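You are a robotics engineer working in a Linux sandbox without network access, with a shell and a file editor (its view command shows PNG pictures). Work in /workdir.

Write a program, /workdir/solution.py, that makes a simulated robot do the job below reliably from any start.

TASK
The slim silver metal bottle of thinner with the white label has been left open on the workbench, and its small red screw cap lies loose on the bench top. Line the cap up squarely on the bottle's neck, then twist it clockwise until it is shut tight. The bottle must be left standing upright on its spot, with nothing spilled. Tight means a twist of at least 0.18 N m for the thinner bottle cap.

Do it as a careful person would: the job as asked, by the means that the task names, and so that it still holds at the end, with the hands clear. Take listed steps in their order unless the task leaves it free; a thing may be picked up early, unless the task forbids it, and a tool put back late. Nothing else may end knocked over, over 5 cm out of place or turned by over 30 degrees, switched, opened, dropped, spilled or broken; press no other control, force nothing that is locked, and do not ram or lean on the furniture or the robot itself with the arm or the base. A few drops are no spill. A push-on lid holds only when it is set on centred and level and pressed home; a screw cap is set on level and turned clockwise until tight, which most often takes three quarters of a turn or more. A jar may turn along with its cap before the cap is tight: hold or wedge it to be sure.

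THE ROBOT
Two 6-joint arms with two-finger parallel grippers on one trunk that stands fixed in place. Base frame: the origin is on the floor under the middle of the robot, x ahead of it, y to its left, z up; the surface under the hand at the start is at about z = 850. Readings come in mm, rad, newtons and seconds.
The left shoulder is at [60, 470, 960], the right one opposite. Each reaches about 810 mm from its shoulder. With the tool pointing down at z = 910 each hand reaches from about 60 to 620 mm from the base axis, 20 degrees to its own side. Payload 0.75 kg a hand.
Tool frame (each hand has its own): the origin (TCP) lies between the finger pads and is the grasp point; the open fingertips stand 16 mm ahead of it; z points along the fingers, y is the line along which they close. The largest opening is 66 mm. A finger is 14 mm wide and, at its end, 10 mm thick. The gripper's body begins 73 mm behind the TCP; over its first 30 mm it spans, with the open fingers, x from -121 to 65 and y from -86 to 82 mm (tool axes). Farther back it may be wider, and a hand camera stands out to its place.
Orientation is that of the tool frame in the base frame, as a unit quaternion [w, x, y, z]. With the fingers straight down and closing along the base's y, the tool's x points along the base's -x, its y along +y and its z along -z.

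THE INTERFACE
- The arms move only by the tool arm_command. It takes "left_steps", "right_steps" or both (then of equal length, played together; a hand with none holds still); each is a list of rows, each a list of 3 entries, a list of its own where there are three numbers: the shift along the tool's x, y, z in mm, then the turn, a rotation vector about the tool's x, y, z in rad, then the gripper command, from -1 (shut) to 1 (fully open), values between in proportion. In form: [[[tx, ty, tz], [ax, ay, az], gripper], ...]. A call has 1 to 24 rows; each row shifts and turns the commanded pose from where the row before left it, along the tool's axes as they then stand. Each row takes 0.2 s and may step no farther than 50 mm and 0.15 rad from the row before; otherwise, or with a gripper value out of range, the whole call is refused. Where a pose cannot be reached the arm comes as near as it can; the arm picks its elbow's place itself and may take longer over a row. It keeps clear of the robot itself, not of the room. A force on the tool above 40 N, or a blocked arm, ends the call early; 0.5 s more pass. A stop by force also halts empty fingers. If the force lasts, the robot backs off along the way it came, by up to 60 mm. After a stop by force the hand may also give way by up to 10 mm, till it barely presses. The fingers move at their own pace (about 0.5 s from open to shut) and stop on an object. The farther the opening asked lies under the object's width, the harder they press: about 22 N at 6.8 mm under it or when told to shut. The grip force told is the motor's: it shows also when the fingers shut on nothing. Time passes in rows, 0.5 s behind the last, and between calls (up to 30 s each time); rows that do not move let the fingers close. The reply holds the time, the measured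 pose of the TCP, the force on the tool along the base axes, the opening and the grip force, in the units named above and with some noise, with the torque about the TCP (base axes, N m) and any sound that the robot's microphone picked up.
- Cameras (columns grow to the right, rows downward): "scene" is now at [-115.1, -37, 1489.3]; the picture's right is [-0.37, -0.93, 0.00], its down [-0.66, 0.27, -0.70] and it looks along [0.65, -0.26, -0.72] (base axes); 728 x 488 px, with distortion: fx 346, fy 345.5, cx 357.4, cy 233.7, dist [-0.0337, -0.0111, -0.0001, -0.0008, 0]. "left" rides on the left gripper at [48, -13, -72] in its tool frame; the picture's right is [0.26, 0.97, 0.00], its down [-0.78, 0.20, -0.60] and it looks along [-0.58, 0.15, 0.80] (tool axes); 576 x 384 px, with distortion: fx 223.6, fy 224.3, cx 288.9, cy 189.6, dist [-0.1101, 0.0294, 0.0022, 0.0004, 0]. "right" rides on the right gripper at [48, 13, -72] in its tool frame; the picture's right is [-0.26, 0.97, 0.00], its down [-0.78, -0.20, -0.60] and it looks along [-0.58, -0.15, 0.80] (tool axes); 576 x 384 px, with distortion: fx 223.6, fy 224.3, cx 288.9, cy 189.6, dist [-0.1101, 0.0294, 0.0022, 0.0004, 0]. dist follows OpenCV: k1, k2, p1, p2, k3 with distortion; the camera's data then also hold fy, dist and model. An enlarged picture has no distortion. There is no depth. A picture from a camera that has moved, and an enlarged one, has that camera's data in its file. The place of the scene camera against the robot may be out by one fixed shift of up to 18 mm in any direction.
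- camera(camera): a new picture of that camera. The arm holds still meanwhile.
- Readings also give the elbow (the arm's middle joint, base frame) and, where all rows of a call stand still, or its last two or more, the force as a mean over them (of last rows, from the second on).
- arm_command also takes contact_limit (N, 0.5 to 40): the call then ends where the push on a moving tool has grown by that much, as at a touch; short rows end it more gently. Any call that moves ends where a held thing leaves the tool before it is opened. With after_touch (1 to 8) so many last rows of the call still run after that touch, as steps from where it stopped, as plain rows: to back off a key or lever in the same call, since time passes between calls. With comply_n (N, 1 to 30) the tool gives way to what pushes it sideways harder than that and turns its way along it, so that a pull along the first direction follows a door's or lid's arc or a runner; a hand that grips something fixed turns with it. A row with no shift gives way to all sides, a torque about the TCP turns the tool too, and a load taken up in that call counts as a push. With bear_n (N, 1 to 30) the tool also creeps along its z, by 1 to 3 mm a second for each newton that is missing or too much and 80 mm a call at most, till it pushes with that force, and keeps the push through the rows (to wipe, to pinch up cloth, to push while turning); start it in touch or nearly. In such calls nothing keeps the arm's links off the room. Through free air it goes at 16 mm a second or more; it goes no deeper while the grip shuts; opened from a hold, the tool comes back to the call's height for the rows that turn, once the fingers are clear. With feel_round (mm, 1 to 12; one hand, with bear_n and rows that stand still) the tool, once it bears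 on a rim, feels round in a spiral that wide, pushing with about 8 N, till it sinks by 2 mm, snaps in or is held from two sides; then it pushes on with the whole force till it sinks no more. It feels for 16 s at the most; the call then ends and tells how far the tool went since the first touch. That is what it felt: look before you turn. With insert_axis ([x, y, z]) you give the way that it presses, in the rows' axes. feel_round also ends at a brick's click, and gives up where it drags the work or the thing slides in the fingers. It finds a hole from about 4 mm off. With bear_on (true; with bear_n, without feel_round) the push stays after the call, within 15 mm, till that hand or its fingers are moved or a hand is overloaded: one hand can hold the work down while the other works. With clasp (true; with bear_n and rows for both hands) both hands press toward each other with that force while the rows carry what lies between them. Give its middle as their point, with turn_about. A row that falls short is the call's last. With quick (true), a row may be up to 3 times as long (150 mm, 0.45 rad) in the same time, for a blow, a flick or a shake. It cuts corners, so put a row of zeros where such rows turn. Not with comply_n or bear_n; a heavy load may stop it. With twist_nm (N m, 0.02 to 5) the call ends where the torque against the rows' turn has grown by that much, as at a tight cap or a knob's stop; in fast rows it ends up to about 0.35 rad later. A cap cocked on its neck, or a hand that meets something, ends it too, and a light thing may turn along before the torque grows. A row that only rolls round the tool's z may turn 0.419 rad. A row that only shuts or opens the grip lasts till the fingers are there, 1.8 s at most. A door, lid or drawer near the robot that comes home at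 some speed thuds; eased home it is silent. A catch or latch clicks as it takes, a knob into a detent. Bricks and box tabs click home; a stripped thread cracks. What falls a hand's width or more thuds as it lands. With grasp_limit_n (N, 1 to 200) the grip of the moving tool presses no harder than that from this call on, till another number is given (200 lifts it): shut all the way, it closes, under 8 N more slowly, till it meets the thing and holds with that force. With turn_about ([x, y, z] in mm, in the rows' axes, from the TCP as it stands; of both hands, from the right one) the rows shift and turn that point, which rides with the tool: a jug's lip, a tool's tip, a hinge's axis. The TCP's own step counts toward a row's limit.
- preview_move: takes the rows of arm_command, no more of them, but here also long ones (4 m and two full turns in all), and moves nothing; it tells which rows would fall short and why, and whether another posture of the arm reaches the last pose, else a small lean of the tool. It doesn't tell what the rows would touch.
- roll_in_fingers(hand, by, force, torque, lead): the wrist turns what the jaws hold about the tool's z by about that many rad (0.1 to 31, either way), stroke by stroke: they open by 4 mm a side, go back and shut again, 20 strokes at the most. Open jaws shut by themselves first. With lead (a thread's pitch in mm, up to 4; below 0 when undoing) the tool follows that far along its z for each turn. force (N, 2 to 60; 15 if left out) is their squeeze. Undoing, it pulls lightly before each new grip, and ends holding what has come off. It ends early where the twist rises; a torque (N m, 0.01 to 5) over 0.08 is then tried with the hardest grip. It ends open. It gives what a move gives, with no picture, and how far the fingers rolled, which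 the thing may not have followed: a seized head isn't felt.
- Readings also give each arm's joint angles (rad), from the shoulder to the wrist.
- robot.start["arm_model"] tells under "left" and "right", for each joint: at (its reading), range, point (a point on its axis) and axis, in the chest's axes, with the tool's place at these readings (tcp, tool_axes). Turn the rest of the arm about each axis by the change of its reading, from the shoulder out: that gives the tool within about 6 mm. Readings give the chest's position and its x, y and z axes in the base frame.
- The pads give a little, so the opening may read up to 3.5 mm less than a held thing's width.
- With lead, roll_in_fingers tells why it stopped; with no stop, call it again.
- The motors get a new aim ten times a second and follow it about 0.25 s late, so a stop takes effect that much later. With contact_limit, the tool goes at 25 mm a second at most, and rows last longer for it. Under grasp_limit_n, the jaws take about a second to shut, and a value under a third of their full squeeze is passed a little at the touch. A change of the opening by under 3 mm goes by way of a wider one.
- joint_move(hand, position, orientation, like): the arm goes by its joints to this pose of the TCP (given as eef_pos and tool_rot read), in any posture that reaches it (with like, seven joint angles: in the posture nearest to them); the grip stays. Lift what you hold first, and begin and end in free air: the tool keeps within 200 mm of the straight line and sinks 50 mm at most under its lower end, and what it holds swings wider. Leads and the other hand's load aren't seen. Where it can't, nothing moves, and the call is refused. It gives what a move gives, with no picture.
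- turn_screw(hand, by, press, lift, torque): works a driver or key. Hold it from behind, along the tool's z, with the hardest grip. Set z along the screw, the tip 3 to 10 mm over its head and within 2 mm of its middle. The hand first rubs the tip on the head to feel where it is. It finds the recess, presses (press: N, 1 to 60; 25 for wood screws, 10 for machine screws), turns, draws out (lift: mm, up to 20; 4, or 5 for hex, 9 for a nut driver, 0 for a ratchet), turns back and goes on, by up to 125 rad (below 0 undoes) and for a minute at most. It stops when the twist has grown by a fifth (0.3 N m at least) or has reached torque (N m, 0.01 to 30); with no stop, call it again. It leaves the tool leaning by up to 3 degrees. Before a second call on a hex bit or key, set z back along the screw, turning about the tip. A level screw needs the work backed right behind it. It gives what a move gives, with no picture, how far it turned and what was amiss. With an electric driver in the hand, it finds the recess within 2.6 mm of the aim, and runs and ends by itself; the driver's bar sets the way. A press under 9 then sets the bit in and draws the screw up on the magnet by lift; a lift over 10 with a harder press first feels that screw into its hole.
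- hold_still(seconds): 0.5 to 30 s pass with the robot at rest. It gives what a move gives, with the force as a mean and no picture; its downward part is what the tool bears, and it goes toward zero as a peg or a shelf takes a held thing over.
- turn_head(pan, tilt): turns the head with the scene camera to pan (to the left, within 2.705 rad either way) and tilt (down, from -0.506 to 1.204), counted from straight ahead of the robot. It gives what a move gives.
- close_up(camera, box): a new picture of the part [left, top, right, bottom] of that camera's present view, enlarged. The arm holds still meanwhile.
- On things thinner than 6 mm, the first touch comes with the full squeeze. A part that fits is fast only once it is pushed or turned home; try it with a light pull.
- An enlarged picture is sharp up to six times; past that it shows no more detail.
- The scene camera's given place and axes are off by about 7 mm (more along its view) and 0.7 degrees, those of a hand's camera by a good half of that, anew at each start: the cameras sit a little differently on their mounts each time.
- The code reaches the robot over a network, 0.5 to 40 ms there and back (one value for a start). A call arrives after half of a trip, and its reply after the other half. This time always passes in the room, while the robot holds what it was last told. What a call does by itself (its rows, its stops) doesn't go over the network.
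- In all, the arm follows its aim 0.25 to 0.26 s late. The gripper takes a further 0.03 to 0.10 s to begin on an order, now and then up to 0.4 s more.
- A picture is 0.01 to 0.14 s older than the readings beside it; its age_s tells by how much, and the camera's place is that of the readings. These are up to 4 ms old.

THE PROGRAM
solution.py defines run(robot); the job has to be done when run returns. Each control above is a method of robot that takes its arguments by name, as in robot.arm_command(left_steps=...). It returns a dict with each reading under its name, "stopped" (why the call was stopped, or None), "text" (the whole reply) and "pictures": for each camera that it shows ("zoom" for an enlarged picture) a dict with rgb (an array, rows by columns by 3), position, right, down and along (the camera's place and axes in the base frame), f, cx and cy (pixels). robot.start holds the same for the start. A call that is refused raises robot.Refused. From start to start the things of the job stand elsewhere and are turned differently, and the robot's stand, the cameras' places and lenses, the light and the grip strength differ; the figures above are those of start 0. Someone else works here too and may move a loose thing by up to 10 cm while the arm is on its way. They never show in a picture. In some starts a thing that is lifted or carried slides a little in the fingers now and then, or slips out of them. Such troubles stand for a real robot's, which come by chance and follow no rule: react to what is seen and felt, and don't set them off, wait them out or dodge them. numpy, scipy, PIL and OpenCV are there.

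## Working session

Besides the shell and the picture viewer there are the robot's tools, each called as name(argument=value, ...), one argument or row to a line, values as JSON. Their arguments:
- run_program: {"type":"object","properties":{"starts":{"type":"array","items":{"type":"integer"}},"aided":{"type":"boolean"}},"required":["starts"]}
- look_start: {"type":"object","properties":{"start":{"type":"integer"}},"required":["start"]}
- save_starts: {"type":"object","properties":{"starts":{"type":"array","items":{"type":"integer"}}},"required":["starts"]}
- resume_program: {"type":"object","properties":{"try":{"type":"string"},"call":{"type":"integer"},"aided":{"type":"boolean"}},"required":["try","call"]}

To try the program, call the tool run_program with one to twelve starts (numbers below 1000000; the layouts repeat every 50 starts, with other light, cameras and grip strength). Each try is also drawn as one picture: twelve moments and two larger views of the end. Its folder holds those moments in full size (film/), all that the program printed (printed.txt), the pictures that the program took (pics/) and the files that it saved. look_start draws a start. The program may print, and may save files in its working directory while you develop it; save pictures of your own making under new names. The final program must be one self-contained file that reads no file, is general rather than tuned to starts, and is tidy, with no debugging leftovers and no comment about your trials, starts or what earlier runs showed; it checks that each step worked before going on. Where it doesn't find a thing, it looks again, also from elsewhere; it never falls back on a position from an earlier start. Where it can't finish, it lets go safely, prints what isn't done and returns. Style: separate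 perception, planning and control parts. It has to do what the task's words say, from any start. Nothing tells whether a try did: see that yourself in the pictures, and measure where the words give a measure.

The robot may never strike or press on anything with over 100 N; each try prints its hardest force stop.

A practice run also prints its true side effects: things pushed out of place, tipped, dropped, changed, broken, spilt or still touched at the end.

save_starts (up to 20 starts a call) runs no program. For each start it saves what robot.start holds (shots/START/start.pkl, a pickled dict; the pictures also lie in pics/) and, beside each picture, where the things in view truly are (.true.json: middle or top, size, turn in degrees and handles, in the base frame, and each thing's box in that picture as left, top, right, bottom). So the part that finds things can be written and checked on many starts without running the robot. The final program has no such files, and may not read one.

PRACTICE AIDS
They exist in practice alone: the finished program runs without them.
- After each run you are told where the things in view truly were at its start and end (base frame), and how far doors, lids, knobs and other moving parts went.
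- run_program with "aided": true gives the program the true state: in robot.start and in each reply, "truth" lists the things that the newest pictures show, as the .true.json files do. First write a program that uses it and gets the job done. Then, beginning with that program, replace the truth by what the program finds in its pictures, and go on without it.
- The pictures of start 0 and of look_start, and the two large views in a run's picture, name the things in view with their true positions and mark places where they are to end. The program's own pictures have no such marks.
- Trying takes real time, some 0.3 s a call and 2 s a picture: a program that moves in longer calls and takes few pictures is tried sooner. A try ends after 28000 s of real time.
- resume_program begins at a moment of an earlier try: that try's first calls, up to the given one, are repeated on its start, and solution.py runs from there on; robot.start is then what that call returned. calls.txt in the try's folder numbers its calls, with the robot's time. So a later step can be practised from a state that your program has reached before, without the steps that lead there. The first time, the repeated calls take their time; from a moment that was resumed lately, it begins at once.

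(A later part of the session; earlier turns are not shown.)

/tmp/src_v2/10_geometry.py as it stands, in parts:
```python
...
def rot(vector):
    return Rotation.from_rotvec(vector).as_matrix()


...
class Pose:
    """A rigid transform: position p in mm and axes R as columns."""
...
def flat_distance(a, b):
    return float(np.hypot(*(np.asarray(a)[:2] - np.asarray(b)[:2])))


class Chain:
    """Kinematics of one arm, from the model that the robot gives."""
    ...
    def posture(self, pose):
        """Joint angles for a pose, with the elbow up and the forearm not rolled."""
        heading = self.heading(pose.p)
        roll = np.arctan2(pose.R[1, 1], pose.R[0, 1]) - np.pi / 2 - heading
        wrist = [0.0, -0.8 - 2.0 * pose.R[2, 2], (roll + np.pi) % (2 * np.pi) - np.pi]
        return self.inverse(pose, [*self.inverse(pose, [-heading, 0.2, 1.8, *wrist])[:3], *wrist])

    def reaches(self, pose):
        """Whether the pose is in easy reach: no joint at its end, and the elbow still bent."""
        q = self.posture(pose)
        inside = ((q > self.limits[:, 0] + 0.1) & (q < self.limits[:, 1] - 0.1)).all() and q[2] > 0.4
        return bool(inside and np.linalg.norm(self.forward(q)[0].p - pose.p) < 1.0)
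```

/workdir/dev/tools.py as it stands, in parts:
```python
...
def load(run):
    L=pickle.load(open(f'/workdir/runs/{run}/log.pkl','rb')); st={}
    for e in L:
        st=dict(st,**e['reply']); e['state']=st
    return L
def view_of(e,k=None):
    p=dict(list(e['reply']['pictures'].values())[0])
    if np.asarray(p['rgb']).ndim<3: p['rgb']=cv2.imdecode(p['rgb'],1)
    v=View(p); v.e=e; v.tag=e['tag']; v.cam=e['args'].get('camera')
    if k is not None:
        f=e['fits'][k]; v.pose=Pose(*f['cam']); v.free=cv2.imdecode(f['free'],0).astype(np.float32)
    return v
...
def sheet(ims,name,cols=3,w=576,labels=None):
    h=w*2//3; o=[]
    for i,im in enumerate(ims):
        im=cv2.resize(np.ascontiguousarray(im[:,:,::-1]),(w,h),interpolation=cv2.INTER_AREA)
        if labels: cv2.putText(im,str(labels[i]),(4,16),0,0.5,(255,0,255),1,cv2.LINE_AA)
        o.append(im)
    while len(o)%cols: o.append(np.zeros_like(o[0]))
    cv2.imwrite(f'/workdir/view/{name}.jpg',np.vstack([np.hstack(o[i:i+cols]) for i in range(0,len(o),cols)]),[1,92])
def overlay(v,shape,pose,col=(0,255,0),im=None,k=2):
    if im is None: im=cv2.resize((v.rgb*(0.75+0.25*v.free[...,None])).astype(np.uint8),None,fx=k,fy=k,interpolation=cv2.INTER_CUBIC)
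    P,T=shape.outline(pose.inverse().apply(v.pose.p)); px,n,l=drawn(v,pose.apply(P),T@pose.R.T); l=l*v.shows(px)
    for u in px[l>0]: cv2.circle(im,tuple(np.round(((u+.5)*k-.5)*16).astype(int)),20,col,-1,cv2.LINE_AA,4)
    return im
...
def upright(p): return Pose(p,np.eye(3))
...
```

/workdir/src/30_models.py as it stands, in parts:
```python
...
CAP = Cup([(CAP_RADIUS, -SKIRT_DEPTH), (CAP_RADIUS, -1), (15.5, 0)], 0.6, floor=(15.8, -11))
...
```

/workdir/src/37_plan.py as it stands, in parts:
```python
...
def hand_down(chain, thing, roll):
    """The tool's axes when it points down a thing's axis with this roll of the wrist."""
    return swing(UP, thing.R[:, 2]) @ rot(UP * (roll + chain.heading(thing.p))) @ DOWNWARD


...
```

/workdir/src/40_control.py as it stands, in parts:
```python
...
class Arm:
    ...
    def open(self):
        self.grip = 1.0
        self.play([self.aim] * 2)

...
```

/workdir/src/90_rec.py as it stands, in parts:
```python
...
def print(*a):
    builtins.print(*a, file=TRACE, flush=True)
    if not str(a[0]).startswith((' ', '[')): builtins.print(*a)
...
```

run_program(
  starts=[23,24,25,26,27,28,29,30],
  aided=true,
)

```text
start 23: the program ran to its end; ended at 416 s after 261 calls; force stops 0; side effects: none; picture: runs/024_start23/film.png
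truly, at the start (base frame, mm): thinner bottle middle [488.0, -77.0, 920.0], turned 57.0 degrees; thinner bottle cap middle [400.0, 20.0, 856.0], turned -90.0 degrees; blue servo middle [625.0, 165.0, 863.0], turned -55.0 degrees; plywood wing rib middle [616.0, -399.0, 851.0], turned -82.0 degrees
truly, at the end (base frame, mm): thinner bottle middle [488.0, -74.0, 920.0], turned 57.0 degrees; thinner bottle cap middle [400.0, 20.0, 856.0], turned -90.0 degrees; plywood wing rib middle [616.0, -399.0, 851.0], turned -82.0 degrees; spruce block middle [755.0, -170.0, 859.0], turned -90.0 degrees; blue servo middle [625.0, 165.0, 863.0], turned -55.0 degrees; plywood panel middle [755.0, 30.0, 856.0], turned -90.0 degrees
truly, parts that move: blue servo's arm turns from -90 (shut) to 90 (open) degrees: -0 at the start, -0 to -0 on the way, -0 at the end; bench scale tare button slides from 0 (shut) to 2 (open) mm: -0 at the start, -0 to -0 on the way, -0 at the end
Trying again: the cap is not where it was expected.
Trying again: the cap is not where it was expected.
Trying again: the cap is not where it was expected.
Not done: the cap is not tight (the cap is not where it was expected).
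calls 262 sim 416 real 1081 cpu 180

start 24: the program ran to its end; ended at 661 s after 484 calls; force stops 5, the hardest at 42 N; side effects: none; picture: runs/024_start24/film.png
truly, at the start (base frame, mm): thinner bottle middle [483.0, -101.0, 920.0], turned 143.0 degrees; thinner bottle cap middle [350.0, 70.0, 856.0], turned -90.0 degrees; foam tailplane middle [587.0, -811.0, 854.0], turned -99.0 degrees; blue servo middle [575.0, 215.0, 863.0], turned -55.0 degrees
truly, at the end (base frame, mm): thinner bottle middle [485.0, -102.0, 920.0], turned 145.0 degrees; plywood wing rib middle [565.0, -349.0, 851.0], turned -82.0 degrees; thinner bottle cap middle [414.0, 327.0, 856.0], turned 30.0 degrees; spruce block middle [705.0, -120.0, 859.0], turned -90.0 degrees; plywood wing rib middle [575.0, 388.0, 851.0], turned -102.0 degrees; bench scale middle [740.0, -335.0, 859.0], turned -97.0 degrees; blue servo middle [575.0, 215.0, 863.0], turned -55.0 degrees; plywood panel middle [705.0, 80.0, 856.0], turned -90.0 degrees
truly, parts that move: blue servo's arm turns from -90 (shut) to 90 (open) degrees: -0 at the start, -0 to -0 on the way, -0 at the end; bench scale tare button slides from 0 (shut) to 2 (open) mm: -0 at the start, -0 to -0 on the way, -0 at the end; top drawer slides from 0 (shut) to 380 (open) mm: 0 at the start, 0 to 0 on the way, 0 at the end; second drawer slides from 0 (shut) to 380 (open) mm: 0 at the start, 0 to 0 on the way, 0 at the end
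Setting the bottle down: it has slid in the fingers.
Trying again: INJECTED DROP 6.
Trying again: the left arm fell short: out of reach.
Trying again: the left arm fell short: out of reach.
While letting go: the left arm fell short: out of reach.
Setting the bottle down: it has slid in the fingers.
Trying again: the left arm fell short: stopped in row 1 (left hand): the force on the tool passed its limit at 42 N (the readings are from after the stop); the commanded pose is now the measured one.
Trying again: the left arm fell short: stopped in row 1 (left hand): the force on the tool passed its limit at 40 N (the readings are from after the stop); the commanded pose is now the measured one.
Trying again: the left arm fell short: stopped in row 1 (left hand): the force on the tool passed its limit at 40 N (the readings are from after the stop); the commanded pose is now the measured one.
Trying again: the left arm fell short: stopped in row 1 (left hand): the force on the tool passed its limit at 40 N (the readings are from after the stop); the commanded pose is now the measured one.
Not done: the cap is not tight (the left arm fell short: stopped in row 1 (left hand): the force on the tool passed its limit at 40 N (the readings are from after the stop); the commanded pose is now the measured one).
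calls 485 sim 661 real 1662 cpu 247

start 25: the program ran to its end; ended at 425 s after 279 calls; force stops 0; side effects: none; picture: runs/024_start25/film.png
truly, at the start (base frame, mm): thinner bottle middle [410.0, -81.0, 920.0], turned 47.0 degrees; thinner bottle cap middle [400.0, 20.0, 856.0], turned -90.0 degrees; blue servo middle [625.0, 165.0, 863.0], turned -55.0 degrees; plywood wing rib middle [615.0, -399.0, 851.0], turned -82.0 degrees
truly, at the end (base frame, mm): thinner bottle middle [412.0, -81.0, 920.0], turned 50.0 degrees; thinner bottle cap middle [400.0, 20.0, 856.0], turned -90.0 degrees; plywood wing rib middle [615.0, -399.0, 851.0], turned -82.0 degrees
truly, parts that move: blue servo's arm turns from -90 (shut) to 90 (open) degrees: -0 at the start, -0 to -0 on the way, -0 at the end; bench scale tare button slides from 0 (shut) to 2 (open) mm: -0 at the start, -0 to -0 on the way, -0 at the end
Setting the bottle down: it has slid in the fingers.
Trying again: the cap is not where it was expected.
Trying again: the cap is not where it was expected.
Setting the bottle down: it has slid in the fingers.
Trying again: the cap is not where it was expected.
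Setting the bottle down: it has slid in the fingers.
Not done: the cap is not tight (the cap is not where it was expected).
calls 280 sim 425 real 1092 cpu 186

start 26: the program ran to its end; ended at 1201 s after 526 calls; force stops 0; side effects: none; picture: runs/024_start26/film.png
truly, at the start (base frame, mm): thinner bottle middle [404.0, -127.0, 920.0], turned -87.0 degrees; thinner bottle cap middle [350.0, 20.0, 856.0], turned -90.0 degrees; plywood wing rib middle [566.0, -399.0, 851.0], turned -82.0 degrees; blue servo middle [575.0, 165.0, 863.0], turned -55.0 degrees; bench scale tare button middle [648.0, -429.0, 869.0], slid to -0.0 (shut 0.0, open 2.0)
truly, at the end (base frame, mm): thinner bottle middle [406.0, -128.0, 920.0], turned -85.0 degrees; thinner bottle cap middle [411.0, 358.0, 866.0], turned -105.0 degrees; plywood wing rib middle [566.0, -399.0, 851.0], turned -82.0 degrees; plywood wing rib middle [575.0, 338.0, 851.0], turned -102.0 degrees; spruce block middle [705.0, -170.0, 859.0], turned -90.0 degrees; bench scale tare button middle [648.0, -429.0, 869.0], slid to -0.0 (shut 0.0, open 2.0); blue servo middle [575.0, 165.0, 863.0], turned -55.0 degrees
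truly, parts that move: bench scale tare button slides from 0 (shut) to 2 (open) mm: -0 at the start, -0 to -0 on the way, -0 at the end; blue servo's arm turns from -90 (shut) to 90 (open) degrees: -0 at the start, -0 to -0 on the way, -0 at the end; top drawer slides from 0 (shut) to 380 (open) mm: 0 at the start, 0 to 0 on the way, 0 at the end; battery box lid turns from 0 (shut) to 105 (open) degrees: -0 at the start, -0 to -0 on the way, -0 at the end; second drawer slides from 0 (shut) to 380 (open) mm: 0 at the start, 0 to 0 on the way, 0 at the end
Trying again: INJECTED DROP 6.
Trying again: the cap is not where it was expected.
Trying again: the cap is nowhere to be seen.
Trying again: the left arm fell short: out of reach.
Trying again: the left arm fell short: out of reach.
While letting go: the left arm fell short: out of reach.
Trying again: the left arm fell short: out of reach.
While letting go: arm_command was refused: row 1 steps farther than a row can; nothing moved.
Trying again: the bottle is not where it was expected.
Trying again: arm_command was refused: row 1 steps farther than a row can; nothing moved.
Trying again: arm_command was refused: row 1 steps farther than a row can; nothing moved.
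While letting go: arm_command was refused: row 1 steps farther than a row can; nothing moved.
Trying again: arm_command was refused: row 1 steps farther than a row can; nothing moved.
While letting go: arm_command was refused: row 1 steps farther than a row can; nothing moved.
While letting go: arm_command was refused: row 1 steps farther than a row can; nothing moved.
Not done: the cap is not tight (arm_command was refused: row 1 steps farther than a row can; nothing moved).
calls 519 sim 1201 real 3250 cpu 851

start 27: the program ran to its end; ended at 279 s after 153 calls; force stops 0; side effects: none; picture: runs/024_start27/film.png
truly, at the start (base frame, mm): thinner bottle middle [387.0, -106.0, 920.0], turned 120.0 degrees; thinner bottle cap middle [400.0, 120.0, 856.0], turned -90.0 degrees; blue servo's arm middle [631.0, 256.0, 878.0], turned to -0.0 degrees (shut -90.0, open 90.0)
truly, at the end (base frame, mm): thinner bottle middle [385.0, -106.0, 920.0], turned 121.0 degrees; thinner bottle cap middle [400.0, 120.0, 856.0], turned -90.0 degrees; plywood wing rib middle [616.0, -299.0, 851.0], turned -82.0 degrees; bench scale tare button middle [698.0, -329.0, 869.0], slid to -0.0 (shut 0.0, open 2.0)
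truly, parts that move: blue servo's arm turns from -90 (shut) to 90 (open) degrees: -0 at the start, -0 to -0 on the way, -0 at the end; bench scale tare button slides from 0 (shut) to 2 (open) mm: -0 at the start, -0 to -0 on the way, -0 at the end
Trying again: the cap is not where it was expected.
Trying again: the cap is not where it was expected.
Trying again: the cap is not where it was expected.
Not done: the cap is not tight (the cap is not where it was expected).
calls 154 sim 279 real 722 cpu 131

start 28: the program ran to its end; ended at 309 s after 234 calls; force stops 0; side effects: none; picture: runs/024_start28/film.png
truly, at the start (base frame, mm): thinner bottle middle [334.0, -30.0, 920.0], turned 140.0 degrees; thinner bottle cap middle [400.0, 120.0, 856.0], turned -90.0 degrees
truly, at the end (base frame, mm): thinner bottle middle [336.0, -30.0, 920.0], turned 136.0 degrees; thinner bottle cap middle [336.0, -30.0, 996.0], turned -25.0 degrees; plywood wing rib middle [615.0, -299.0, 851.0], turned -82.0 degrees
truly, parts that move: blue servo's arm turns from -90 (shut) to 90 (open) degrees: -0 at the start, -0 to -0 on the way, -0 at the end; top drawer slides from 0 (shut) to 380 (open) mm: 0 at the start, 0 to 0 on the way, 0 at the end
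Trying again: the cap is not where it was expected.
Trying again: INJECTED DROP 4.
Setting the bottle down: it has slid in the fingers.
Done: the cap is tight and the bottle stands on its spot.
calls 235 sim 309 real 888 cpu 118

start 29: the program ran to its end; ended at 432 s after 245 calls; force stops 0; side effects: none; picture: runs/024_start29/film.png
truly, at the start (base frame, mm): thinner bottle middle [352.0, -26.0, 920.0], turned 58.0 degrees; thinner bottle cap middle [300.0, 120.0, 856.0], turned -90.0 degrees; blue servo middle [525.0, 265.0, 863.0], turned -55.0 degrees; plywood wing rib middle [515.0, -299.0, 851.0], turned -82.0 degrees
truly, at the end (base frame, mm): thinner bottle middle [355.0, -26.0, 920.0], turned 56.0 degrees; thinner bottle cap middle [233.0, 491.0, 856.0], turned 136.0 degrees; plywood wing rib middle [515.0, -299.0, 851.0], turned -82.0 degrees; blue servo middle [525.0, 265.0, 863.0], turned -55.0 degrees; plywood wing rib middle [526.0, 438.0, 851.0], turned -102.0 degrees; spruce block middle [655.0, -70.0, 859.0], turned -90.0 degrees
truly, parts that move: bench scale tare button slides from 0 (shut) to 2 (open) mm: -0 at the start, -0 to -0 on the way, -0 at the end; blue servo's arm turns from -90 (shut) to 90 (open) degrees: -0 at the start, -0 to -0 on the way, -0 at the end; top drawer slides from 0 (shut) to 380 (open) mm: 0 at the start, 0 to 0 on the way, 0 at the end
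Trying again: the cap is not where it was expected.
Trying again: INJECTED DROP 6.
Trying again: the left arm fell short: out of reach.
Trying again: the left arm fell short: out of reach.
Trying again: the left arm fell short: out of reach.
Not done: the cap is not tight (the left arm fell short: out of reach).
calls 246 sim 432 real 1113 cpu 182

start 30: the program ran to its end; ended at 389 s after 233 calls; force stops 0; side effects: none; picture: runs/024_start30/film.png
truly, at the start (base frame, mm): thinner bottle middle [471.0, 38.0, 920.0], turned -21.0 degrees; thinner bottle cap middle [350.0, 120.0, 856.0], turned -90.0 degrees; blue servo middle [575.0, 265.0, 863.0], turned -55.0 degrees; plywood wing rib middle [565.0, -299.0, 851.0], turned -82.0 degrees
truly, at the end (base frame, mm): thinner bottle middle [471.0, 40.0, 920.0], turned -27.0 degrees; thinner bottle cap middle [350.0, 120.0, 856.0], turned -90.0 degrees; plywood wing rib middle [565.0, -299.0, 851.0], turned -82.0 degrees; spruce block middle [705.0, -70.0, 859.0], turned -90.0 degrees; blue servo's arm middle [581.0, 256.0, 878.0], turned to -0.0 degrees (shut -90.0, open 90.0); plywood panel middle [705.0, 130.0, 856.0], turned -90.0 degrees; blue servo middle [575.0, 265.0, 863.0], turned -55.0 degrees; bench scale tare button middle [648.0, -329.0, 869.0], slid to -0.0 (shut 0.0, open 2.0); plywood wing rib middle [576.0, 438.0, 851.0], turned -102.0 degrees
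truly, parts that move: blue servo's arm turns from -90 (shut) to 90 (open) degrees: -0 at the start, -0 to -0 on the way, -0 at the end; bench scale tare button slides from 0 (shut) to 2 (open) mm: -0 at the start, -0 to -0 on the way, -0 at the end
Trying again: the cap is not where it was expected.
Trying again: the cap is not where it was expected.
Trying again: the cap is not where it was expected.
Not done: the cap is not tight (the cap is not where it was expected).
calls 234 sim 389 real 1063 cpu 188
```

```bash
cd /workdir; for s in 23 27 30; do echo == $s; grep -n "find cap\|Trying\|spot_cap" runs/024_start$s/trace.txt | head -8 | cut -c1-220; done
```

```text
== 23
20:     [38] find cap at [392.2  30.6 859. ]: True p [388.6  28.8 868.1] axis [-0.02, -0.0, 1.0] | up, down, rim, other rim: 0.93/175 0.49/118 0.50/74 0.41/56
36:[55 t=77] close_bottle/fetch_cap/spot_cap
37:     [58] find cap at [415.3  12.3 859. ]: True p [413.3  12.6 851.9] axis [-0.01, -0.03, -1.0] | up, down, rim, other rim: 0.72/232 0.59/371 0.22/-21 0.21/-25
40:Trying again: the cap is not where it was expected.
46:     [71] find cap at [392.2  30.6 859. ]: True p [388.5  28.8 868.2] axis [-0.02, -0.0, 1.0] | up, down, rim, other rim: 0.92/175 0.49/117 0.50/73 0.41/57
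47:[72 t=112] close_bottle/fetch_cap/spot_cap
48:     [77] find cap at [414.2  13.4 859. ]: True p [412.7  13.  851.5] axis [-0.02, -0.03, -1.0] | up, down, rim, other rim: 0.73/237 0.61/393 0.21/-23 0.21/-31
51:Trying again: the cap is not where it was expected.
== 27
20:     [37] find cap at [381.4 131.8 859. ]: True p [388.3 132.3 855.4] axis [-0.01, -0.01, 1.0] | up, down, rim, other rim: 0.93/221 0.43/107 0.35/32 0.32/15
21:[38 t=48] close_bottle/fetch_cap/spot_cap
22:     [41] find cap at [403.7 111.5 859. ]: False p [401.7 110.6 851.5] axis [-0.05, -0.09, -1.0] | up, down, rim, other rim: 0.71/228 0.56/328 0.19/-39 0.18/-44
23:Trying again: the cap is not where it was expected.
29:     [49] find cap at [381.4 131.8 859. ]: True p [388.3 132.3 855.4] axis [-0.01, -0.01, 1.0] | up, down, rim, other rim: 0.93/221 0.43/109 0.35/33 0.32/14
30:[50 t=84] close_bottle/fetch_cap/spot_cap
31:     [54] find cap at [403.9 111.8 859. ]: False p [401.7 111.  851.5] axis [-0.04, -0.07, -1.0] | up, down, rim, other rim: 0.70/223 0.56/328 0.21/-32 0.18/-41
32:Trying again: the cap is not where it was expected.
== 30
20:     [40] find cap at [392.3  15.7 859. ]: False p [400.    9.6 878. ] axis [0.09, -0.99, 0.06] | up, down, rim, other rim: 0.14/-52 0.08/-100 0.24/-28 0.17/-33
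21:     [41] find cap at [337.4 135.3 859. ]: True p [334.9 133.6 867.3] axis [-0.03, -0.01, 1.0] | up, down, rim, other rim: 0.93/206 0.49/138 0.47/72 0.32/25
36:[58 t=88] close_bottle/fetch_cap/spot_cap
37:     [61] find cap at [350.3 123.2 859. ]: False p [348.2 122.7 847.8] axis [-0.04, -0.02, -1.0] | up, down, rim, other rim: 0.75/238 0.53/297 0.19/-37 0.18/-46
38:Trying again: the cap is not where it was expected.
44:     [68] find cap at [337.5 135.3 859. ]: True p [335.  133.6 867.3] axis [-0.03, -0.01, 1.0] | up, down, rim, other rim: 0.93/206 0.49/137 0.47/70 0.32/26
45:[69 t=115] close_bottle/fetch_cap/spot_cap
46:     [73] find cap at [350.3 123.  859. ]: False p [347.6 123.2 848.1] axis [-0.04, -0.01, -1.0] | up, down, rim, other rim: 0.74/235 0.54/310 0.20/-37 0.19/-39
```

```bash
cd /workdir; cat > /tmp/a.py <<'E'
exec(open('dev/tools.py').read())
ims=[];lab=[]
for r,i in (('024_start23',58),('024_start27',41),('024_start30',61)):
    L=load(r); e=L[i]; v=view_of(e,0); f=e['fits'][0]
    ims.append(v.rgb); lab.append(r); ims.append(overlay(v,CAP,Pose(*f['pose']))); lab.append('')
sheet(ims[::2]+ims[1::2],'a',3,520,lab[::2]+lab[1::2])
E
python3 /tmp/a.py; for s in 24 26 29; do echo == $s; grep -A70 "INJECTED" runs/024_start$s/trace.txt | grep -v "BOTTLE\|truth thinner bottle \[" | head -42 | cut -c1-200; done
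```

```text
== 24
Trying again: INJECTED DROP 6.
[116 t=149] recover
[116 t=149] recover/park
[122 t=160] close_bottle
[122 t=160] close_bottle/hold_bottle
[123 t=160] close_bottle/fetch_cap
     [125] find cap at [286.4 235.  859. ]: True p [292.7 238.6 835.3] axis [-0.0, 0.01, -1.0] | up, down, rim, other rim: 0.69/114 0.83/358 0.57/126 0.36/67
[126 t=161] close_bottle/fetch_cap/spot_cap
     [130] find cap at [262.4 238.3 859. ]: True p [260.7 237.1 848.6] axis [-0.04, -0.05, -1.0] | up, down, rim, other rim: 0.70/220 0.74/492 0.34/41 0.29/18
[132 t=187] close_bottle/fetch_cap/pick
     [134] CAP sup 0.81 merit 539 p [273.9 247.5 849.4] tilt [-2.4 -1.8] d [13.2 10.4  0.9]
     [138] CAP sup 0.80 merit 708 p [276.3 248.  850.7] tilt [-1.7 -1.7] d [2.4 0.5 1.2]
     [143] CAP sup 0.74 merit 671 p [277.4 248.7 850.6] tilt [-1.4 -1.4] d [ 1.1  0.7 -0. ]
     settle left 12 calls, miss [ 1.7 -0.3 -0.5] within (0.8, 0.8, 1.3)
     [157] truth thinner bottle cap [267.0, 247.0, 856.0] tilt 179 yaw 146.0
     shut left 31.6 32.8
     [158] truth thinner bottle cap [271.0, 250.0, 894.0] tilt 179 yaw 147.0
     [160] CAP sup 0.77 merit 431 p [273.2 249.3 889.1] tilt [-1.6 -1.1] d [ 0.  -0.  -0.4]
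     held [-3.   0.3 20.7] [-27.6  -0. ]
[161 t=209] close_bottle/tip_over
[161 t=209] close_bottle/tip_over/bring
     [161] truth thinner bottle cap [422.0, 365.0, 887.0] tilt 154 yaw 144.0
     [163] truth thinner bottle cap [420.0, 367.0, 890.0] tilt 160 yaw 28.0
     [165] CAP sup 0.79 merit 420 p [422.  365.2 882.3] tilt [18.6 -5.6] d [-1.3  0.8  1.1]
     held [-1.5  0.8 19.5] [-20.2   0.7]
     [166] note: left hand out of reach, approached as far as the arm can: row 9 (row 9: the arm can't take that pose from this posture; short by 13.0 mm and 0.07 rad)
     [166] truth thinner bottle cap [414.0, 353.0, 891.0] tilt 118 yaw 44.0
Trying again: the left arm fell short: out of reach.
[167 t=220] recover
[167 t=220] close_bottle
[167 t=220] close_bottle/hold_bottle
[168 t=220] close_bottle/tip_over
[168 t=220] close_bottle/tip_over/bring
     [168] truth thinner bottle cap [422.0, 368.0, 899.0] tilt 160 yaw -14.0
     [171] CAP sup 0.77 merit 430 p [424.1 367.5 890.8] tilt [20.2 -5.6] d [ 0.   0.1 -0.1]
     held [-1.5  0.9 19.6] [-19.9   0.4]
     [172] note: left hand out of reach, approached as far as the arm can: row 9 (row 9: the arm can't take that pose from this posture; short by 16.0 mm and 0.052 rad)
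     [172] truth thinner bottle cap [416.0, 354.0, 898.0] tilt 116 yaw 45.0
Trying again: the left arm fell short: out of reach.
[173 t=228] let_go
[173 t=228] let_go/tip_over
[173 t=228] let_go/tip_over/bring
== 26
Trying again: INJECTED DROP 6.
[111 t=147] recover
[111 t=147] recover/park
[117 t=159] close_bottle
[117 t=159] close_bottle/hold_bottle
[118 t=159] close_bottle/fetch_cap
     [120] find cap at [354.1 140.7 859. ]: False p [338.7 158.6 863. ] axis [-0.85, 0.53, 0.03] | up, down, rim, other rim: 0.38/30 0.22/-27 0.50/84 0.37/51
     [121] find cap at [727.5 412.9 859. ]: False p [717.2 391.9 871.6] axis [0.09, -1.0, 0.04] | up, down, rim, other rim: 0.27/0 0.22/-17 0.39/36 0.27/-3
     [124] find cap at [351.9 139.5 859. ]: False p [336.6 155.9 865.6] axis [-0.83, 0.56, 0.04] | up, down, rim, other rim: 0.35/31 0.24/-15 0.46/75 0.35/46
     [125] find cap at [727.4 409.5 859. ]: False p [721.6 392.6 867.8] axis [0.04, -1.0, 0.06] | up, down, rim, other rim: 0.23/-7 0.22/-25 0.41/49 0.30/20
     [126] truth thinner bottle cap [341.0, 146.0, 867.0] tilt 119 yaw -4.0
     [128] find cap at [354.5 147.9 859. ]: False p [339.8 165.5 864.8] axis [-0.76, 0.65, 0.04] | up, down, rim, other rim: 0.40/39 0.21/-32 0.44/57 0.34/42
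     [129] find cap at [726.8 416.  859. ]: False p [711.7 399.6 865.7] axis [-0.5, -0.87, -0.0] | up, down, rim, other rim: 0.28/4 0.22/-20 0.35/26 0.26/5
     [132] find cap at [346.9 153.6 859. ]: False p [335.9 167.2 865.8] axis [-0.76, 0.64, 0.04] | up, down, rim, other rim: 0.42/51 0.22/-21 0.47/73 0.34/41
     [133] find cap at [723.9 417.7 859. ]: False p [712.5 399.4 871.1] axis [0.13, -0.99, 0.01] | up, down, rim, other rim: 0.27/3 0.20/-25 0.37/29 0.28/8
     [134] find cap at [ 244.7 -255.1  859. ]: False p [ 246.3 -238.7  868.5] axis [0.0, 1.0, -0.01] | up, down, rim, other rim: 0.12/-61 0.11/-129 0.22/-21 0.16/-64
     [135] find cap at [ 440.6 1082.3  859. ]: False p [ 454.8 1079.7  861.3] axis [0.0, -0.04, 1.0] | up, down, rim, other rim: 0.34/7 0.16/-38 0.24/-5 0.23/-10
[136 t=218] close_bottle/fetch_cap/survey_cap/park
     [140] find cap at [237.7 268.9 859. ]: True p [224.  282.3 867.8] axis [-1.0, 0.02, 0.0] | up, down, rim, other rim: 0.06/-108 0.11/-108 0.62/199 0.44/63
[141 t=254] close_bottle/fetch_cap/spot_cap
Trying again: the cap is not where it was expected.
[144 t=269] recover
[144 t=269] recover/park
[147 t=276] close_bottle
[147 t=276] close_bottle/hold_bottle
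[148 t=276] close_bottle/fetch_cap
     [150] find cap at [354.7 143.8 859. ]: False p [342.5 162.6 864.1] axis [-0.69, 0.72, 0.01] | up, down, rim, other rim: 0.36/32 0.23/-26 0.41/49 0.33/33
     [151] find cap at [730.3 414.6 859. ]: False p [719.4 393.1 870. ] axis [0.07, -1.0, 0.05] | up, down, rim, other rim: 0.26/1 0.23/-17 0.38/34 0.29/-2
     [154] find cap at [352.7 141.2 859. ]: False p [331.5 143.3 868. ] axis [-0.91, -0.42, 0.0] | up, down, rim, other rim: 0.38/36 0.24/-19 0.39/48 0.33/29
     [155] find cap at [727.9 410.4 859. ]: False p [722.3 392.8 867.4] axis [0.04, -1.0, 0.07] | up, down, rim, other rim: 0.25/-7 0.23/-17 0.41/48 0.30/19
     [158] find cap at [352.8 147.  859. ]: False p [341.8 165.6 864.8] axis [-0.68, 0.73, 0.02] | up, down, rim, other rim: 0.39/36 0.22/-29 0.41/51 0.33/35
     [159] find cap at [727.2 416.3 859. ]: False p [711.6 399.6 865.8] axis [-0.49, -0.87, -0.01] | up, down, rim, other rim: 0.28/5 0.19/-29 0.35/27 0.27/7
     [160] find cap at [ 454.8 1076.3  859. ]: False p [ 468.7 1075.5  860.4] axis [0.0, 0.03, 1.0] | up, down, rim, other rim: 0.35/15 0.17/-40 0.24/-5 0.23/-15
     [163] find cap at [347.4 154.  859. ]: False p [332.8 167.  870.7] axis [-0.75, 0.66, 0.05] | up, down, rim, other rim: 0.43/56 0.22/-21 0.43/59 0.32/25
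     [164] find cap at [723.4 416.2 859. ]: False p [711.8 399.  871.7] axis [0.11, -0.99, 0.03] | up, down, rim, other rim: 0.27/4 0.21/-26 0.37/30 0.34/19
     [165] find cap at [ 243.1 -269.8  859. ]: False p [ 227.1 -272.   869.6] axis [0.02, 1.0, -0.02] | up, down, rim, other rim: 0.13/-66 0.11/-147 0.25/-26 0.19/-66
     [166] find cap at [ 441.1 1083.7  859. ]: False p [ 455.6 1080.7  860.9] axis [0.01, -0.04, 1.0] | up, down, rim, other rim: 0.33/3 0.16/-37 0.24/-5 0.22/-10
[167 t=338] close_bottle/fetch_cap/survey_cap/park
     [167] truth thinner bottle cap [341.0, 146.0, 867.0] tilt 122 yaw -7.0
     [171] find cap at [236.2 267.8 859. ]: False p [224.  271.7 868.4] axis [-1.0, 0.02, -0.0] | up, down, rim, other rim: 0.06/-87 0.11/-110 0.48/142 0.41/58
     [172] find cap at [341.  134.7 859. ]: False p [334.8 157.  864. ] axis [0.1, 0.99, 0.01] | up, down, rim, other rim: 0.39/47 0.32/38 0.43/86 0.33/34
     [174] find cap at [347.4 154.1 859. ]: False p [350.6 162.7 863.1] axis [-0.01, -0.02, 1.0] | up, down, rim, other rim: 0.44/59 0.22/-20 0.42/54 0.33/28
== 29
Trying again: INJECTED DROP 6.
[106 t=157] recover
[106 t=157] recover/park
[112 t=168] close_bottle
[112 t=168] close_bottle/hold_bottle
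[113 t=168] close_bottle/fetch_cap
     [115] find cap at [256.2 489.5 859. ]: True p [258.1 490.5 842.8] axis [-0.0, -0.0, -1.0] | up, down, rim, other rim: 0.80/149 0.84/358 0.84/215 0.55/176
[116 t=169] close_bottle/fetch_cap/spot_cap
     [120] find cap at [227.8 505.3 859. ]: True p [228.  504.5 845.9] axis [-0.01, 0.05, -1.0] | up, down, rim, other rim: 0.82/265 0.71/456 0.32/36 0.25/-5
[122 t=196] close_bottle/fetch_cap/pick
     [122] note: left hand out of reach, approached as far as the arm can: row 10 (row 10: the arm would meet the robot's body; short by 5.0 mm and 0.0 rad)
Trying again: the left arm fell short: out of reach.
[123 t=199] recover
[123 t=199] recover/park
[128 t=210] close_bottle
[128 t=210] close_bottle/hold_bottle
[129 t=210] close_bottle/fetch_cap
     [131] find cap at [256.2 489.5 859. ]: True p [258.1 490.4 842.9] axis [-0.0, -0.0, -1.0] | up, down, rim, other rim: 0.80/148 0.84/359 0.84/215 0.56/182
[132 t=212] close_bottle/fetch_cap/spot_cap
     [136] find cap at [228.4 506.1 859. ]: True p [228.1 505.  846. ] axis [-0.01, 0.05, -1.0] | up, down, rim, other rim: 0.81/260 0.71/456 0.32/38 0.25/-13
[138 t=238] close_bottle/fetch_cap/pick
     [138] note: left hand out of reach, approached as far as the arm can: row 10 (row 10: the arm would meet the robot's body; short by 5.0 mm and 0.0 rad)
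Trying again: the left arm fell short: out of reach.
[139 t=241] let_go
[139 t=241] let_go/park
[144 t=253] let_go/carry
[150 t=261] let_go/carry/set_down
     lower 5 calls, rests [1.2 0.5 0.8]
[157 t=268] let_go/withdraw
[160 t=275] close_bottle
[160 t=275] close_bottle/hold_bottle
[167 t=283] close_bottle/hold_bottle/take
     shut right 58.2 21.9
[185 t=304] close_bottle/fetch_cap
     [187] find cap at [256.2 489.5 859. ]: True p [258.1 490.5 842.8] axis [-0.0, -0.0, -1.0] | up, down, rim, other rim: 0.80/150 0.84/360 0.84/216 0.54/173
[188 t=306] close_bottle/fetch_cap/spot_cap
     [192] find cap at [228.2 505.9 859. ]: True p [228.2 504.3 846.2] axis [-0.0, 0.05, -1.0] | up, down, rim, other rim: 0.80/255 0.70/447 0.32/38 0.25/-2
[194 t=332] close_bottle/fetch_cap/pick
     [194] note: left hand out of reach, approached as far as the arm can: row 11 (row 11: the arm would meet the robot's body; short by 18.0 mm and 0.017 rad)
Trying again: the left arm fell short: out of reach.
[195 t=335] let_go
[195 t=335] let_go/park
```

View /workdir/view/a.jpg

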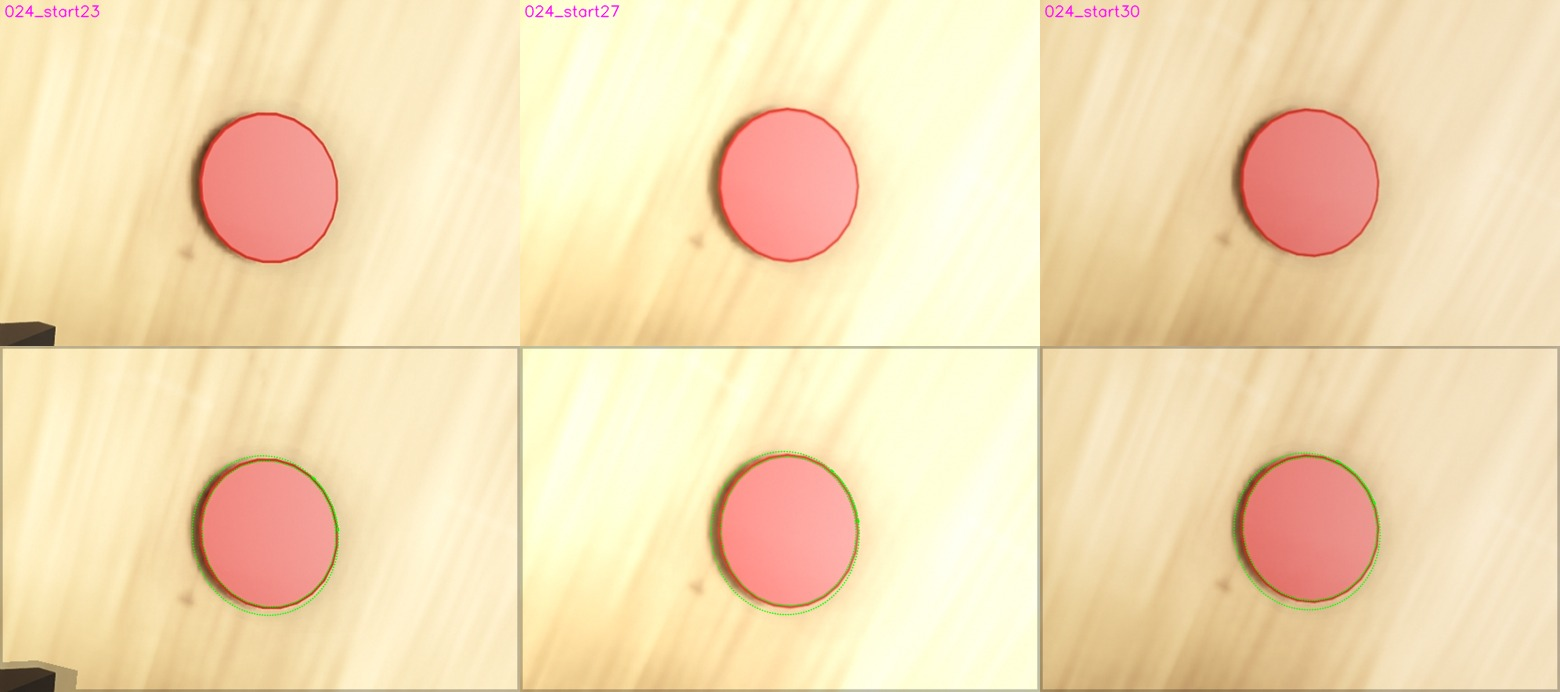

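```bash
cd /workdir; grep -v "BOTTLE\|truth thinner bottle \[" runs/024_start24/trace.txt | sed -n '/^\[173 /,$p' | grep -v "hold_bottle\|carry\|lower \|shut right" | head -60 | cut -c1-230; echo; echo == 26; grep -v "BOTTLE\|truth thinner bottle \[" runs/024_start26/trace.txt | sed -n '/nowhere/,$p' | grep -v "hold_bottle\|carry\|lower \|shut right\|False p" | head -64 | cut -c1-250
```

```text
[173 t=228] let_go
[173 t=228] let_go/tip_over
[173 t=228] let_go/tip_over/bring
     [173] truth thinner bottle cap [420.0, 364.0, 894.0] tilt 160 yaw -7.0
     [176] CAP sup 0.77 merit 422 p [422.  363.1 886.4] tilt [19.  -6.1] d [ 0.2 -0.  -0.2]
     held [-1.7  0.9 19.8] [-20.3   0.9]
     [177] note: left hand out of reach, approached as far as the arm can: row 9 (row 9: the arm can't take that pose from this posture; short by 14.0 mm and 0.07 rad)
     [177] truth thinner bottle cap [414.0, 353.0, 896.0] tilt 118 yaw 43.0
While letting go: the left arm fell short: out of reach.
[178 t=236] let_go/park
     [179] truth thinner bottle cap [430.0, 344.0, 856.0] tilt 180 yaw 27.0
Setting the bottle down: it has slid in the fingers.
[216 t=280] let_go/withdraw
[219 t=286] close_bottle
[244 t=317] close_bottle/fetch_cap
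     [246] find cap at [440.2 330.3 859. ]: True p [448.5 334.6 836.6] axis [-0.01, 0.0, -1.0] | up, down, rim, other rim: 0.70/104 0.84/307 0.77/156 0.49/120
[247 t=319] close_bottle/fetch_cap/spot_cap
     [251] find cap at [424.5 331.  859. ]: True p [423.1 330.  846.9] axis [-0.03, -0.04, -1.0] | up, down, rim, other rim: 0.80/263 0.69/443 0.30/28 0.24/-9
[253 t=344] close_bottle/fetch_cap/pick
     [255] CAP sup 0.84 merit 577 p [430.9 343.7 849.4] tilt [-0.9 -3.1] d [ 7.8 13.7  2.5]
     [259] CAP sup 0.79 merit 701 p [433.3 345.8 850.4] tilt [-0.7 -2.2] d [2.5 2.1 1. ]
     [263] CAP sup 0.79 merit 733 p [433.4 346.5 850.2] tilt [-0.5 -2.3] d [ 0.   0.7 -0.1]
     settle left 12 calls, miss [ 2.4 -0.7 -1.3] within (0.8, 0.8, 1.3)
     [277] note: stopped in row 1 (left hand): the force on the tool passed its limit at 42 N (the readings are from after the stop); the commanded pose is now the measured one
     [277] truth thinner bottle cap [422.0, 335.0, 856.0] tilt 180 yaw 27.0
     shut left 38.3 0.1
Trying again: the left arm fell short: stopped in row 1 (left hand): the force on the tool passed its limit at 42 N (the readings are from after the stop); the commanded pose is now the measured one.
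[278 t=362] recover
[278 t=362] recover/park
[283 t=374] close_bottle
[284 t=374] close_bottle/fetch_cap
     [286] find cap at [431.8 321.3 859. ]: True p [440.  324.9 836.6] axis [-0.01, 0.01, -1.0] | up, down, rim, other rim: 0.70/102 0.83/308 0.80/172 0.51/124
[287 t=375] close_bottle/fetch_cap/spot_cap
     [293] find cap at [415.1 322.5 859. ]: True p [414.2 320.1 847.1] axis [-0.02, -0.06, -1.0] | up, down, rim, other rim: 0.80/262 0.70/451 0.29/21 0.25/-7
[295 t=401] close_bottle/fetch_cap/pick
     [297] CAP sup 0.83 merit 569 p [422.9 334.7 849.4] tilt [-1.1 -2.9] d [ 8.7 14.5  2.3]
     [300] CAP sup 0.80 merit 704 p [424.7 336.3 850.1] tilt [-0.8 -2.1] d [1.8 1.6 0.6]
     [303] CAP sup 0.80 merit 749 p [425.  336.9 850.3] tilt [-0.6 -2.1] d [0.3 0.7 0.3]
     settle left 12 calls, miss [ 1.9 -0.4 -1.8] within (0.8, 0.8, 1.3)
     [317] note: stopped in row 1 (left hand): the force on the tool passed its limit at 40 N (the readings are from after the stop); the commanded pose is now the measured one
     [317] truth thinner bottle cap [414.0, 327.0, 856.0] tilt 180 yaw 30.0
     shut left 43.9 0.1
Trying again: the left arm fell short: stopped in row 1 (left hand): the force on the tool passed its limit at 40 N (the readings are from after the stop); the commanded pose is now the measured one.
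[318 t=418] recover
[318 t=418] recover/park
[323 t=429] close_bottle
[324 t=429] close_bottle/fetch_cap
     [326] find cap at [426.2 313.3 859. ]: True p [432.9 317.9 836. ] axis [-0.01, 0.0, -1.0] | up, down, rim, other rim: 0.71/105 0.83/308 0.78/172 0.49/122
[327 t=430] close_bottle/fetch_cap/spot_cap
     [332] find cap at [406.7 314.6 859. ]: True p [406.2 312.8 847.1] axis [-0.02, -0.06, -1.0] | up, down, rim, other rim: 0.80/261 0.70/454 0.30/25 0.28/8
[334 t=454] close_bottle/fetch_cap/pick
     [336] CAP sup 0.82 merit 565 p [415.3 326.8 849.6] tilt [-1.2 -2.9] d [ 9.2 14.   2.5]
     [339] CAP sup 0.80 merit 711 p [417.  328.5 850.4] tilt [-0.8 -2.2] d [1.7 1.7 0.8]
     [342] CAP sup 0.80 merit 750 p [417.5 329.5 850.1] tilt [-0.7 -2. ] d [ 0.5  1.  -0.3]
     [349] note: stopped in row 1 (left hand): the force on the tool passed its limit at 40 N (the readings are from after the stop); the commanded pose is now the measured one
     settle left 7 calls, miss [ 1.5 -0.  -2.7] within (0.8, 0.8, 1.3)
Trying again: the left arm fell short: stopped in row 1 (left hand): the force on the tool passed its limit at 40 N (the readings are from after the stop); the commanded pose is now the measured one.
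[350 t=466] let_go
[350 t=466] let_go/park
[355 t=477] let_go/withdraw

== 26
Trying again: the cap is nowhere to be seen.
[223 t=578] recover
[223 t=578] recover/park
[227 t=608] close_bottle
[228 t=608] close_bottle/fetch_cap
[245 t=647] close_bottle/fetch_cap/survey_cap/park
     [245] truth thinner bottle cap [340.0, 147.0, 866.0] tilt 128 yaw -12.0
[255 t=669] close_bottle/fetch_cap/survey_cap/park
     [266] truth thinner bottle cap [340.0, 147.0, 866.0] tilt 131 yaw -14.0
[268 t=699] close_bottle/fetch_cap/survey_cap/park
     [276] truth thinner bottle cap [340.0, 148.0, 866.0] tilt 134 yaw -16.0
[278 t=766] close_bottle/fetch_cap/survey_cap/park
     [283] truth thinner bottle cap [340.0, 148.0, 865.0] tilt 137 yaw -17.0
     [288] truth thinner bottle cap [340.0, 148.0, 865.0] tilt 140 yaw -19.0
[290 t=810] close_bottle/fetch_cap/survey_cap/park
     [290] truth thinner bottle cap [335.0, 154.0, 856.0] tilt 180 yaw -23.0
     [297] find cap at [345.3 161.4 859. ]: True p [349.7 164.1 838.5] axis [-0.01, 0.0, -1.0] | up, down, rim, other rim: 0.69/108 0.74/299 0.59/128 0.37/68
[315 t=905] close_bottle/fetch_cap/spot_cap
     [320] find cap at [334.8 154.4 859. ]: True p [334.7 153.3 846.4] axis [0.0, -0.0, -1.0] | up, down, rim, other rim: 0.76/253 0.71/465 0.29/20 0.23/-20
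[322 t=927] close_bottle/fetch_cap/pick
     [325] CAP sup 0.87 merit 592 p [335.9 155.8 847.8] tilt [1.3 0.3] d [1.2 2.5 1.4]
     [330] CAP sup 0.80 merit 699 p [336.3 155.9 848.3] tilt [1.7 0.4] d [0.3 0.1 0.5]
     [336] CAP sup 0.80 merit 755 p [335.6 155.7 848.2] tilt [ 1.7 -0.4] d [-0.7 -0.2 -0.1]
     settle left 12 calls, miss [ 1.6 -0.2 -1.3] within (0.8, 0.8, 1.3)
     shut left 31.7 33.1
     [351] truth thinner bottle cap [334.0, 159.0, 893.0] tilt 179 yaw -24.0
     [353] CAP sup 0.84 merit 490 p [335.5 160.8 885.8] tilt [2.7 1.5] d [0.1 0.4 0.5]
     held [-2.9 -0.  20.5] [-28.2  -0.2]
[354 t=952] close_bottle/tip_over
[354 t=952] close_bottle/tip_over/bring
     [354] truth thinner bottle cap [419.0, 362.0, 884.0] tilt 149 yaw -16.0
     [355] truth thinner bottle cap [421.0, 361.0, 889.0] tilt 150 yaw -16.0
     [356] truth thinner bottle cap [419.0, 364.0, 890.0] tilt 149 yaw -142.0
     [358] CAP sup 0.83 merit 487 p [422.7 363.5 883.7] tilt [29.1 -6.9] d [-0.7  1.  -0.3]
     held [-1.9  0.7 20.7] [-28.6   0.9]
     [359] truth thinner bottle cap [413.0, 354.0, 888.0] tilt 103 yaw -117.0
     [361] truth thinner bottle cap [408.0, 356.0, 883.0] tilt 103 yaw -117.0
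     [362] truth thinner bottle cap [408.0, 359.0, 882.0] tilt 103 yaw -117.0
     [365] truth thinner bottle cap [410.0, 358.0, 885.0] tilt 102 yaw -115.0
     [367] truth thinner bottle cap [413.0, 359.0, 888.0] tilt 101 yaw -114.0
     settle left 9 calls, miss [ 3.7 -0.1 -0.3] within 4.0
     [368] truth thinner bottle cap [412.0, 359.0, 869.0] tilt 100 yaw -114.0
     [370] truth thinner bottle cap [415.0, 358.0, 867.0] tilt 99 yaw -113.0
     [372] truth thinner bottle cap [411.0, 358.0, 866.0] tilt 90 yaw -105.0
[373 t=977] close_bottle/park
     [375] note: left hand out of reach, approached as far as the arm can: row 2 (row 2: the arm can't take that pose from this posture; short by 14.0 mm and 0.052 rad)
Trying again: the left arm fell short: out of reach.
[376 t=980] recover
[376 t=980] recover/park
     [377] note: left hand out of reach, approached as far as the arm can: row 2 (row 2: the arm can't take that pose from this posture; short by 5.0 mm and 0.035 rad)
Trying again: the left arm fell short: out of reach.
[378 t=982] let_go
[378 t=982] let_go/park
     [384] note: left hand out of reach, approached as far as the arm can: row 6 (row 6: joint 4, 5 at its end (1 is at the shoulder); short by 4.0 mm and 0.07 rad)
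While letting go: the left arm fell short: out of reach.
[400 t=1018] let_go/withdraw
[403 t=1025] close_bottle
[429 t=1057] close_bottle/fetch_cap
     [431] find cap at [422.7 366.  859. ]: True p [436.9 363.9 855.3] axis [0.97, -0.26, -0.0] | up, down, rim, other rim: 0.25/-2 0.20/-30 0.75/254 0.79/189
[432 t=1059] close_bottle/fetch_cap/spot_cap
     [432] note: left hand out of reach, approached as far as the arm can: row 1 (row 1: joint 4, 5 at its end (1 is at the shoulder); short by 11.0 mm and 0.14 rad)
Trying again: the left arm fell short: out of reach.
[433 t=1069] let_go
[433 t=1069] let_go/park
```

```bash
cd /workdir; cat > /tmp/a.py <<'E'
exec(open('dev/tools.py').read())
L=load('024_start26'); ch=Chain(L[0]['reply'],'left')
for i in (336,350,359,372): print(i,L[i]['state']['left_joint angles'])
for pl in ([233,490],[270,250],[310,260],[380,310],[420,450],[470,720],[340,150],[300,20]):
    c=upright([*pl,850]); print(pl,int(flat_distance(c.p,ch.shoulder)),end=' ')
    for roll,lean in ((2.7,0),(0,.5),(1.0,.5),(1.6,.5),(2.2,.5),(-1.6,.5),(2.7,-.87),(2.2,-.87)):
        T=Pose([*pl,870],hand_down(ch,c,roll)@rot([0,lean,0])); q=ch.posture(T); print('(%.1f %.2f %.1f)%s'%(*q[3:],'' if ch.reaches(T) else 'X'),end=' ')
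    print()
ims=[];lab=[]
for i in (120,140,171,172,297,431):
    e=L[i]; v=view_of(e,0); f=e['fits'][0]; ims.append(overlay(v,globals()[f['shape']],Pose(*f['pose']),k=1)); lab.append((i,round(f['support'],2)))
sheet(ims,'a',3,480,lab)
E
python3 /tmp/a.py
```

```text
336 [0.728, 0.141, 0.0, 2.164, 0.56, 0.454, 2.112]
350 [0.726, 0.15, 0.0, 2.18, 0.63, 0.431, 2.025]
359 [0.311, -0.122, 0.0, 2.576, -0.007, -0.147, 0.005]
372 [0.318, -0.026, 0.0, 2.632, 0.103, -0.353, -0.098]
[233, 490] 174 (0.0 0.88 2.7) (0.0 1.27 -0.0) (0.3 1.18 0.5) (0.5 1.05 0.8) (0.7 0.88 1.2) (-0.5 1.05 -0.8) (-0.2 1.52 3.0)X (-0.4 1.44 2.9) 
[270, 250] 304 (0.0 0.89 2.7) (0.0 1.44 -0.0) (0.4 1.28 0.6) (0.6 1.04 0.9) (0.7 0.74 1.3) (-0.6 1.04 -0.9) (-0.2 1.75 2.9) (-0.5 1.59 2.7) 
[310, 260] 326 (0.0 0.91 2.7) (0.0 1.48 -0.0) (0.4 1.30 0.6) (0.6 1.06 1.0) (0.7 0.74 1.4) (-0.6 1.06 -1.0) (-0.2 1.80 2.9) (-0.5 1.63 2.7) 
[380, 310] 357 (0.0 0.95 2.7) (0.0 1.54 -0.0) (0.4 1.35 0.7) (0.6 1.09 1.0) (0.7 0.75 1.4) (-0.6 1.09 -1.0) (-0.2 1.88 2.9) (-0.5 1.68 2.6) 
[420, 450] 360 (0.0 0.95 2.7) (0.0 1.55 -0.0) (0.4 1.35 0.7) (0.6 1.09 1.0) (0.7 0.75 1.4) (-0.6 1.09 -1.0) (-0.2 1.89 2.9) (-0.5 1.69 2.6) 
[470, 720] 480 (0.0 1.17 2.7) (0.0 1.94 -0.0) (0.4 1.61 0.8) (0.5 1.26 1.2) (0.6 0.86 1.6) (-0.5 1.26 -1.2) (-0.4 2.57 2.6)X (-0.6 2.01 2.3) 
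[340, 150] 425 (0.0 1.05 2.7) (0.0 1.72 -0.0) (0.4 1.47 0.7) (0.5 1.17 1.1) (0.7 0.80 1.5) (-0.5 1.16 -1.1) (-0.3 2.11 2.8)X (-0.5 1.83 2.5) 
[300, 20] 510 (0.0 1.24 2.7) (0.0 2.15 -0.0)X (0.4 1.72 0.9) (0.5 1.32 1.3) (0.6 0.91 1.7) (-0.5 1.32 -1.3) (-0.3 2.39 2.7)X (-0.7 2.25 2.1)X 
```

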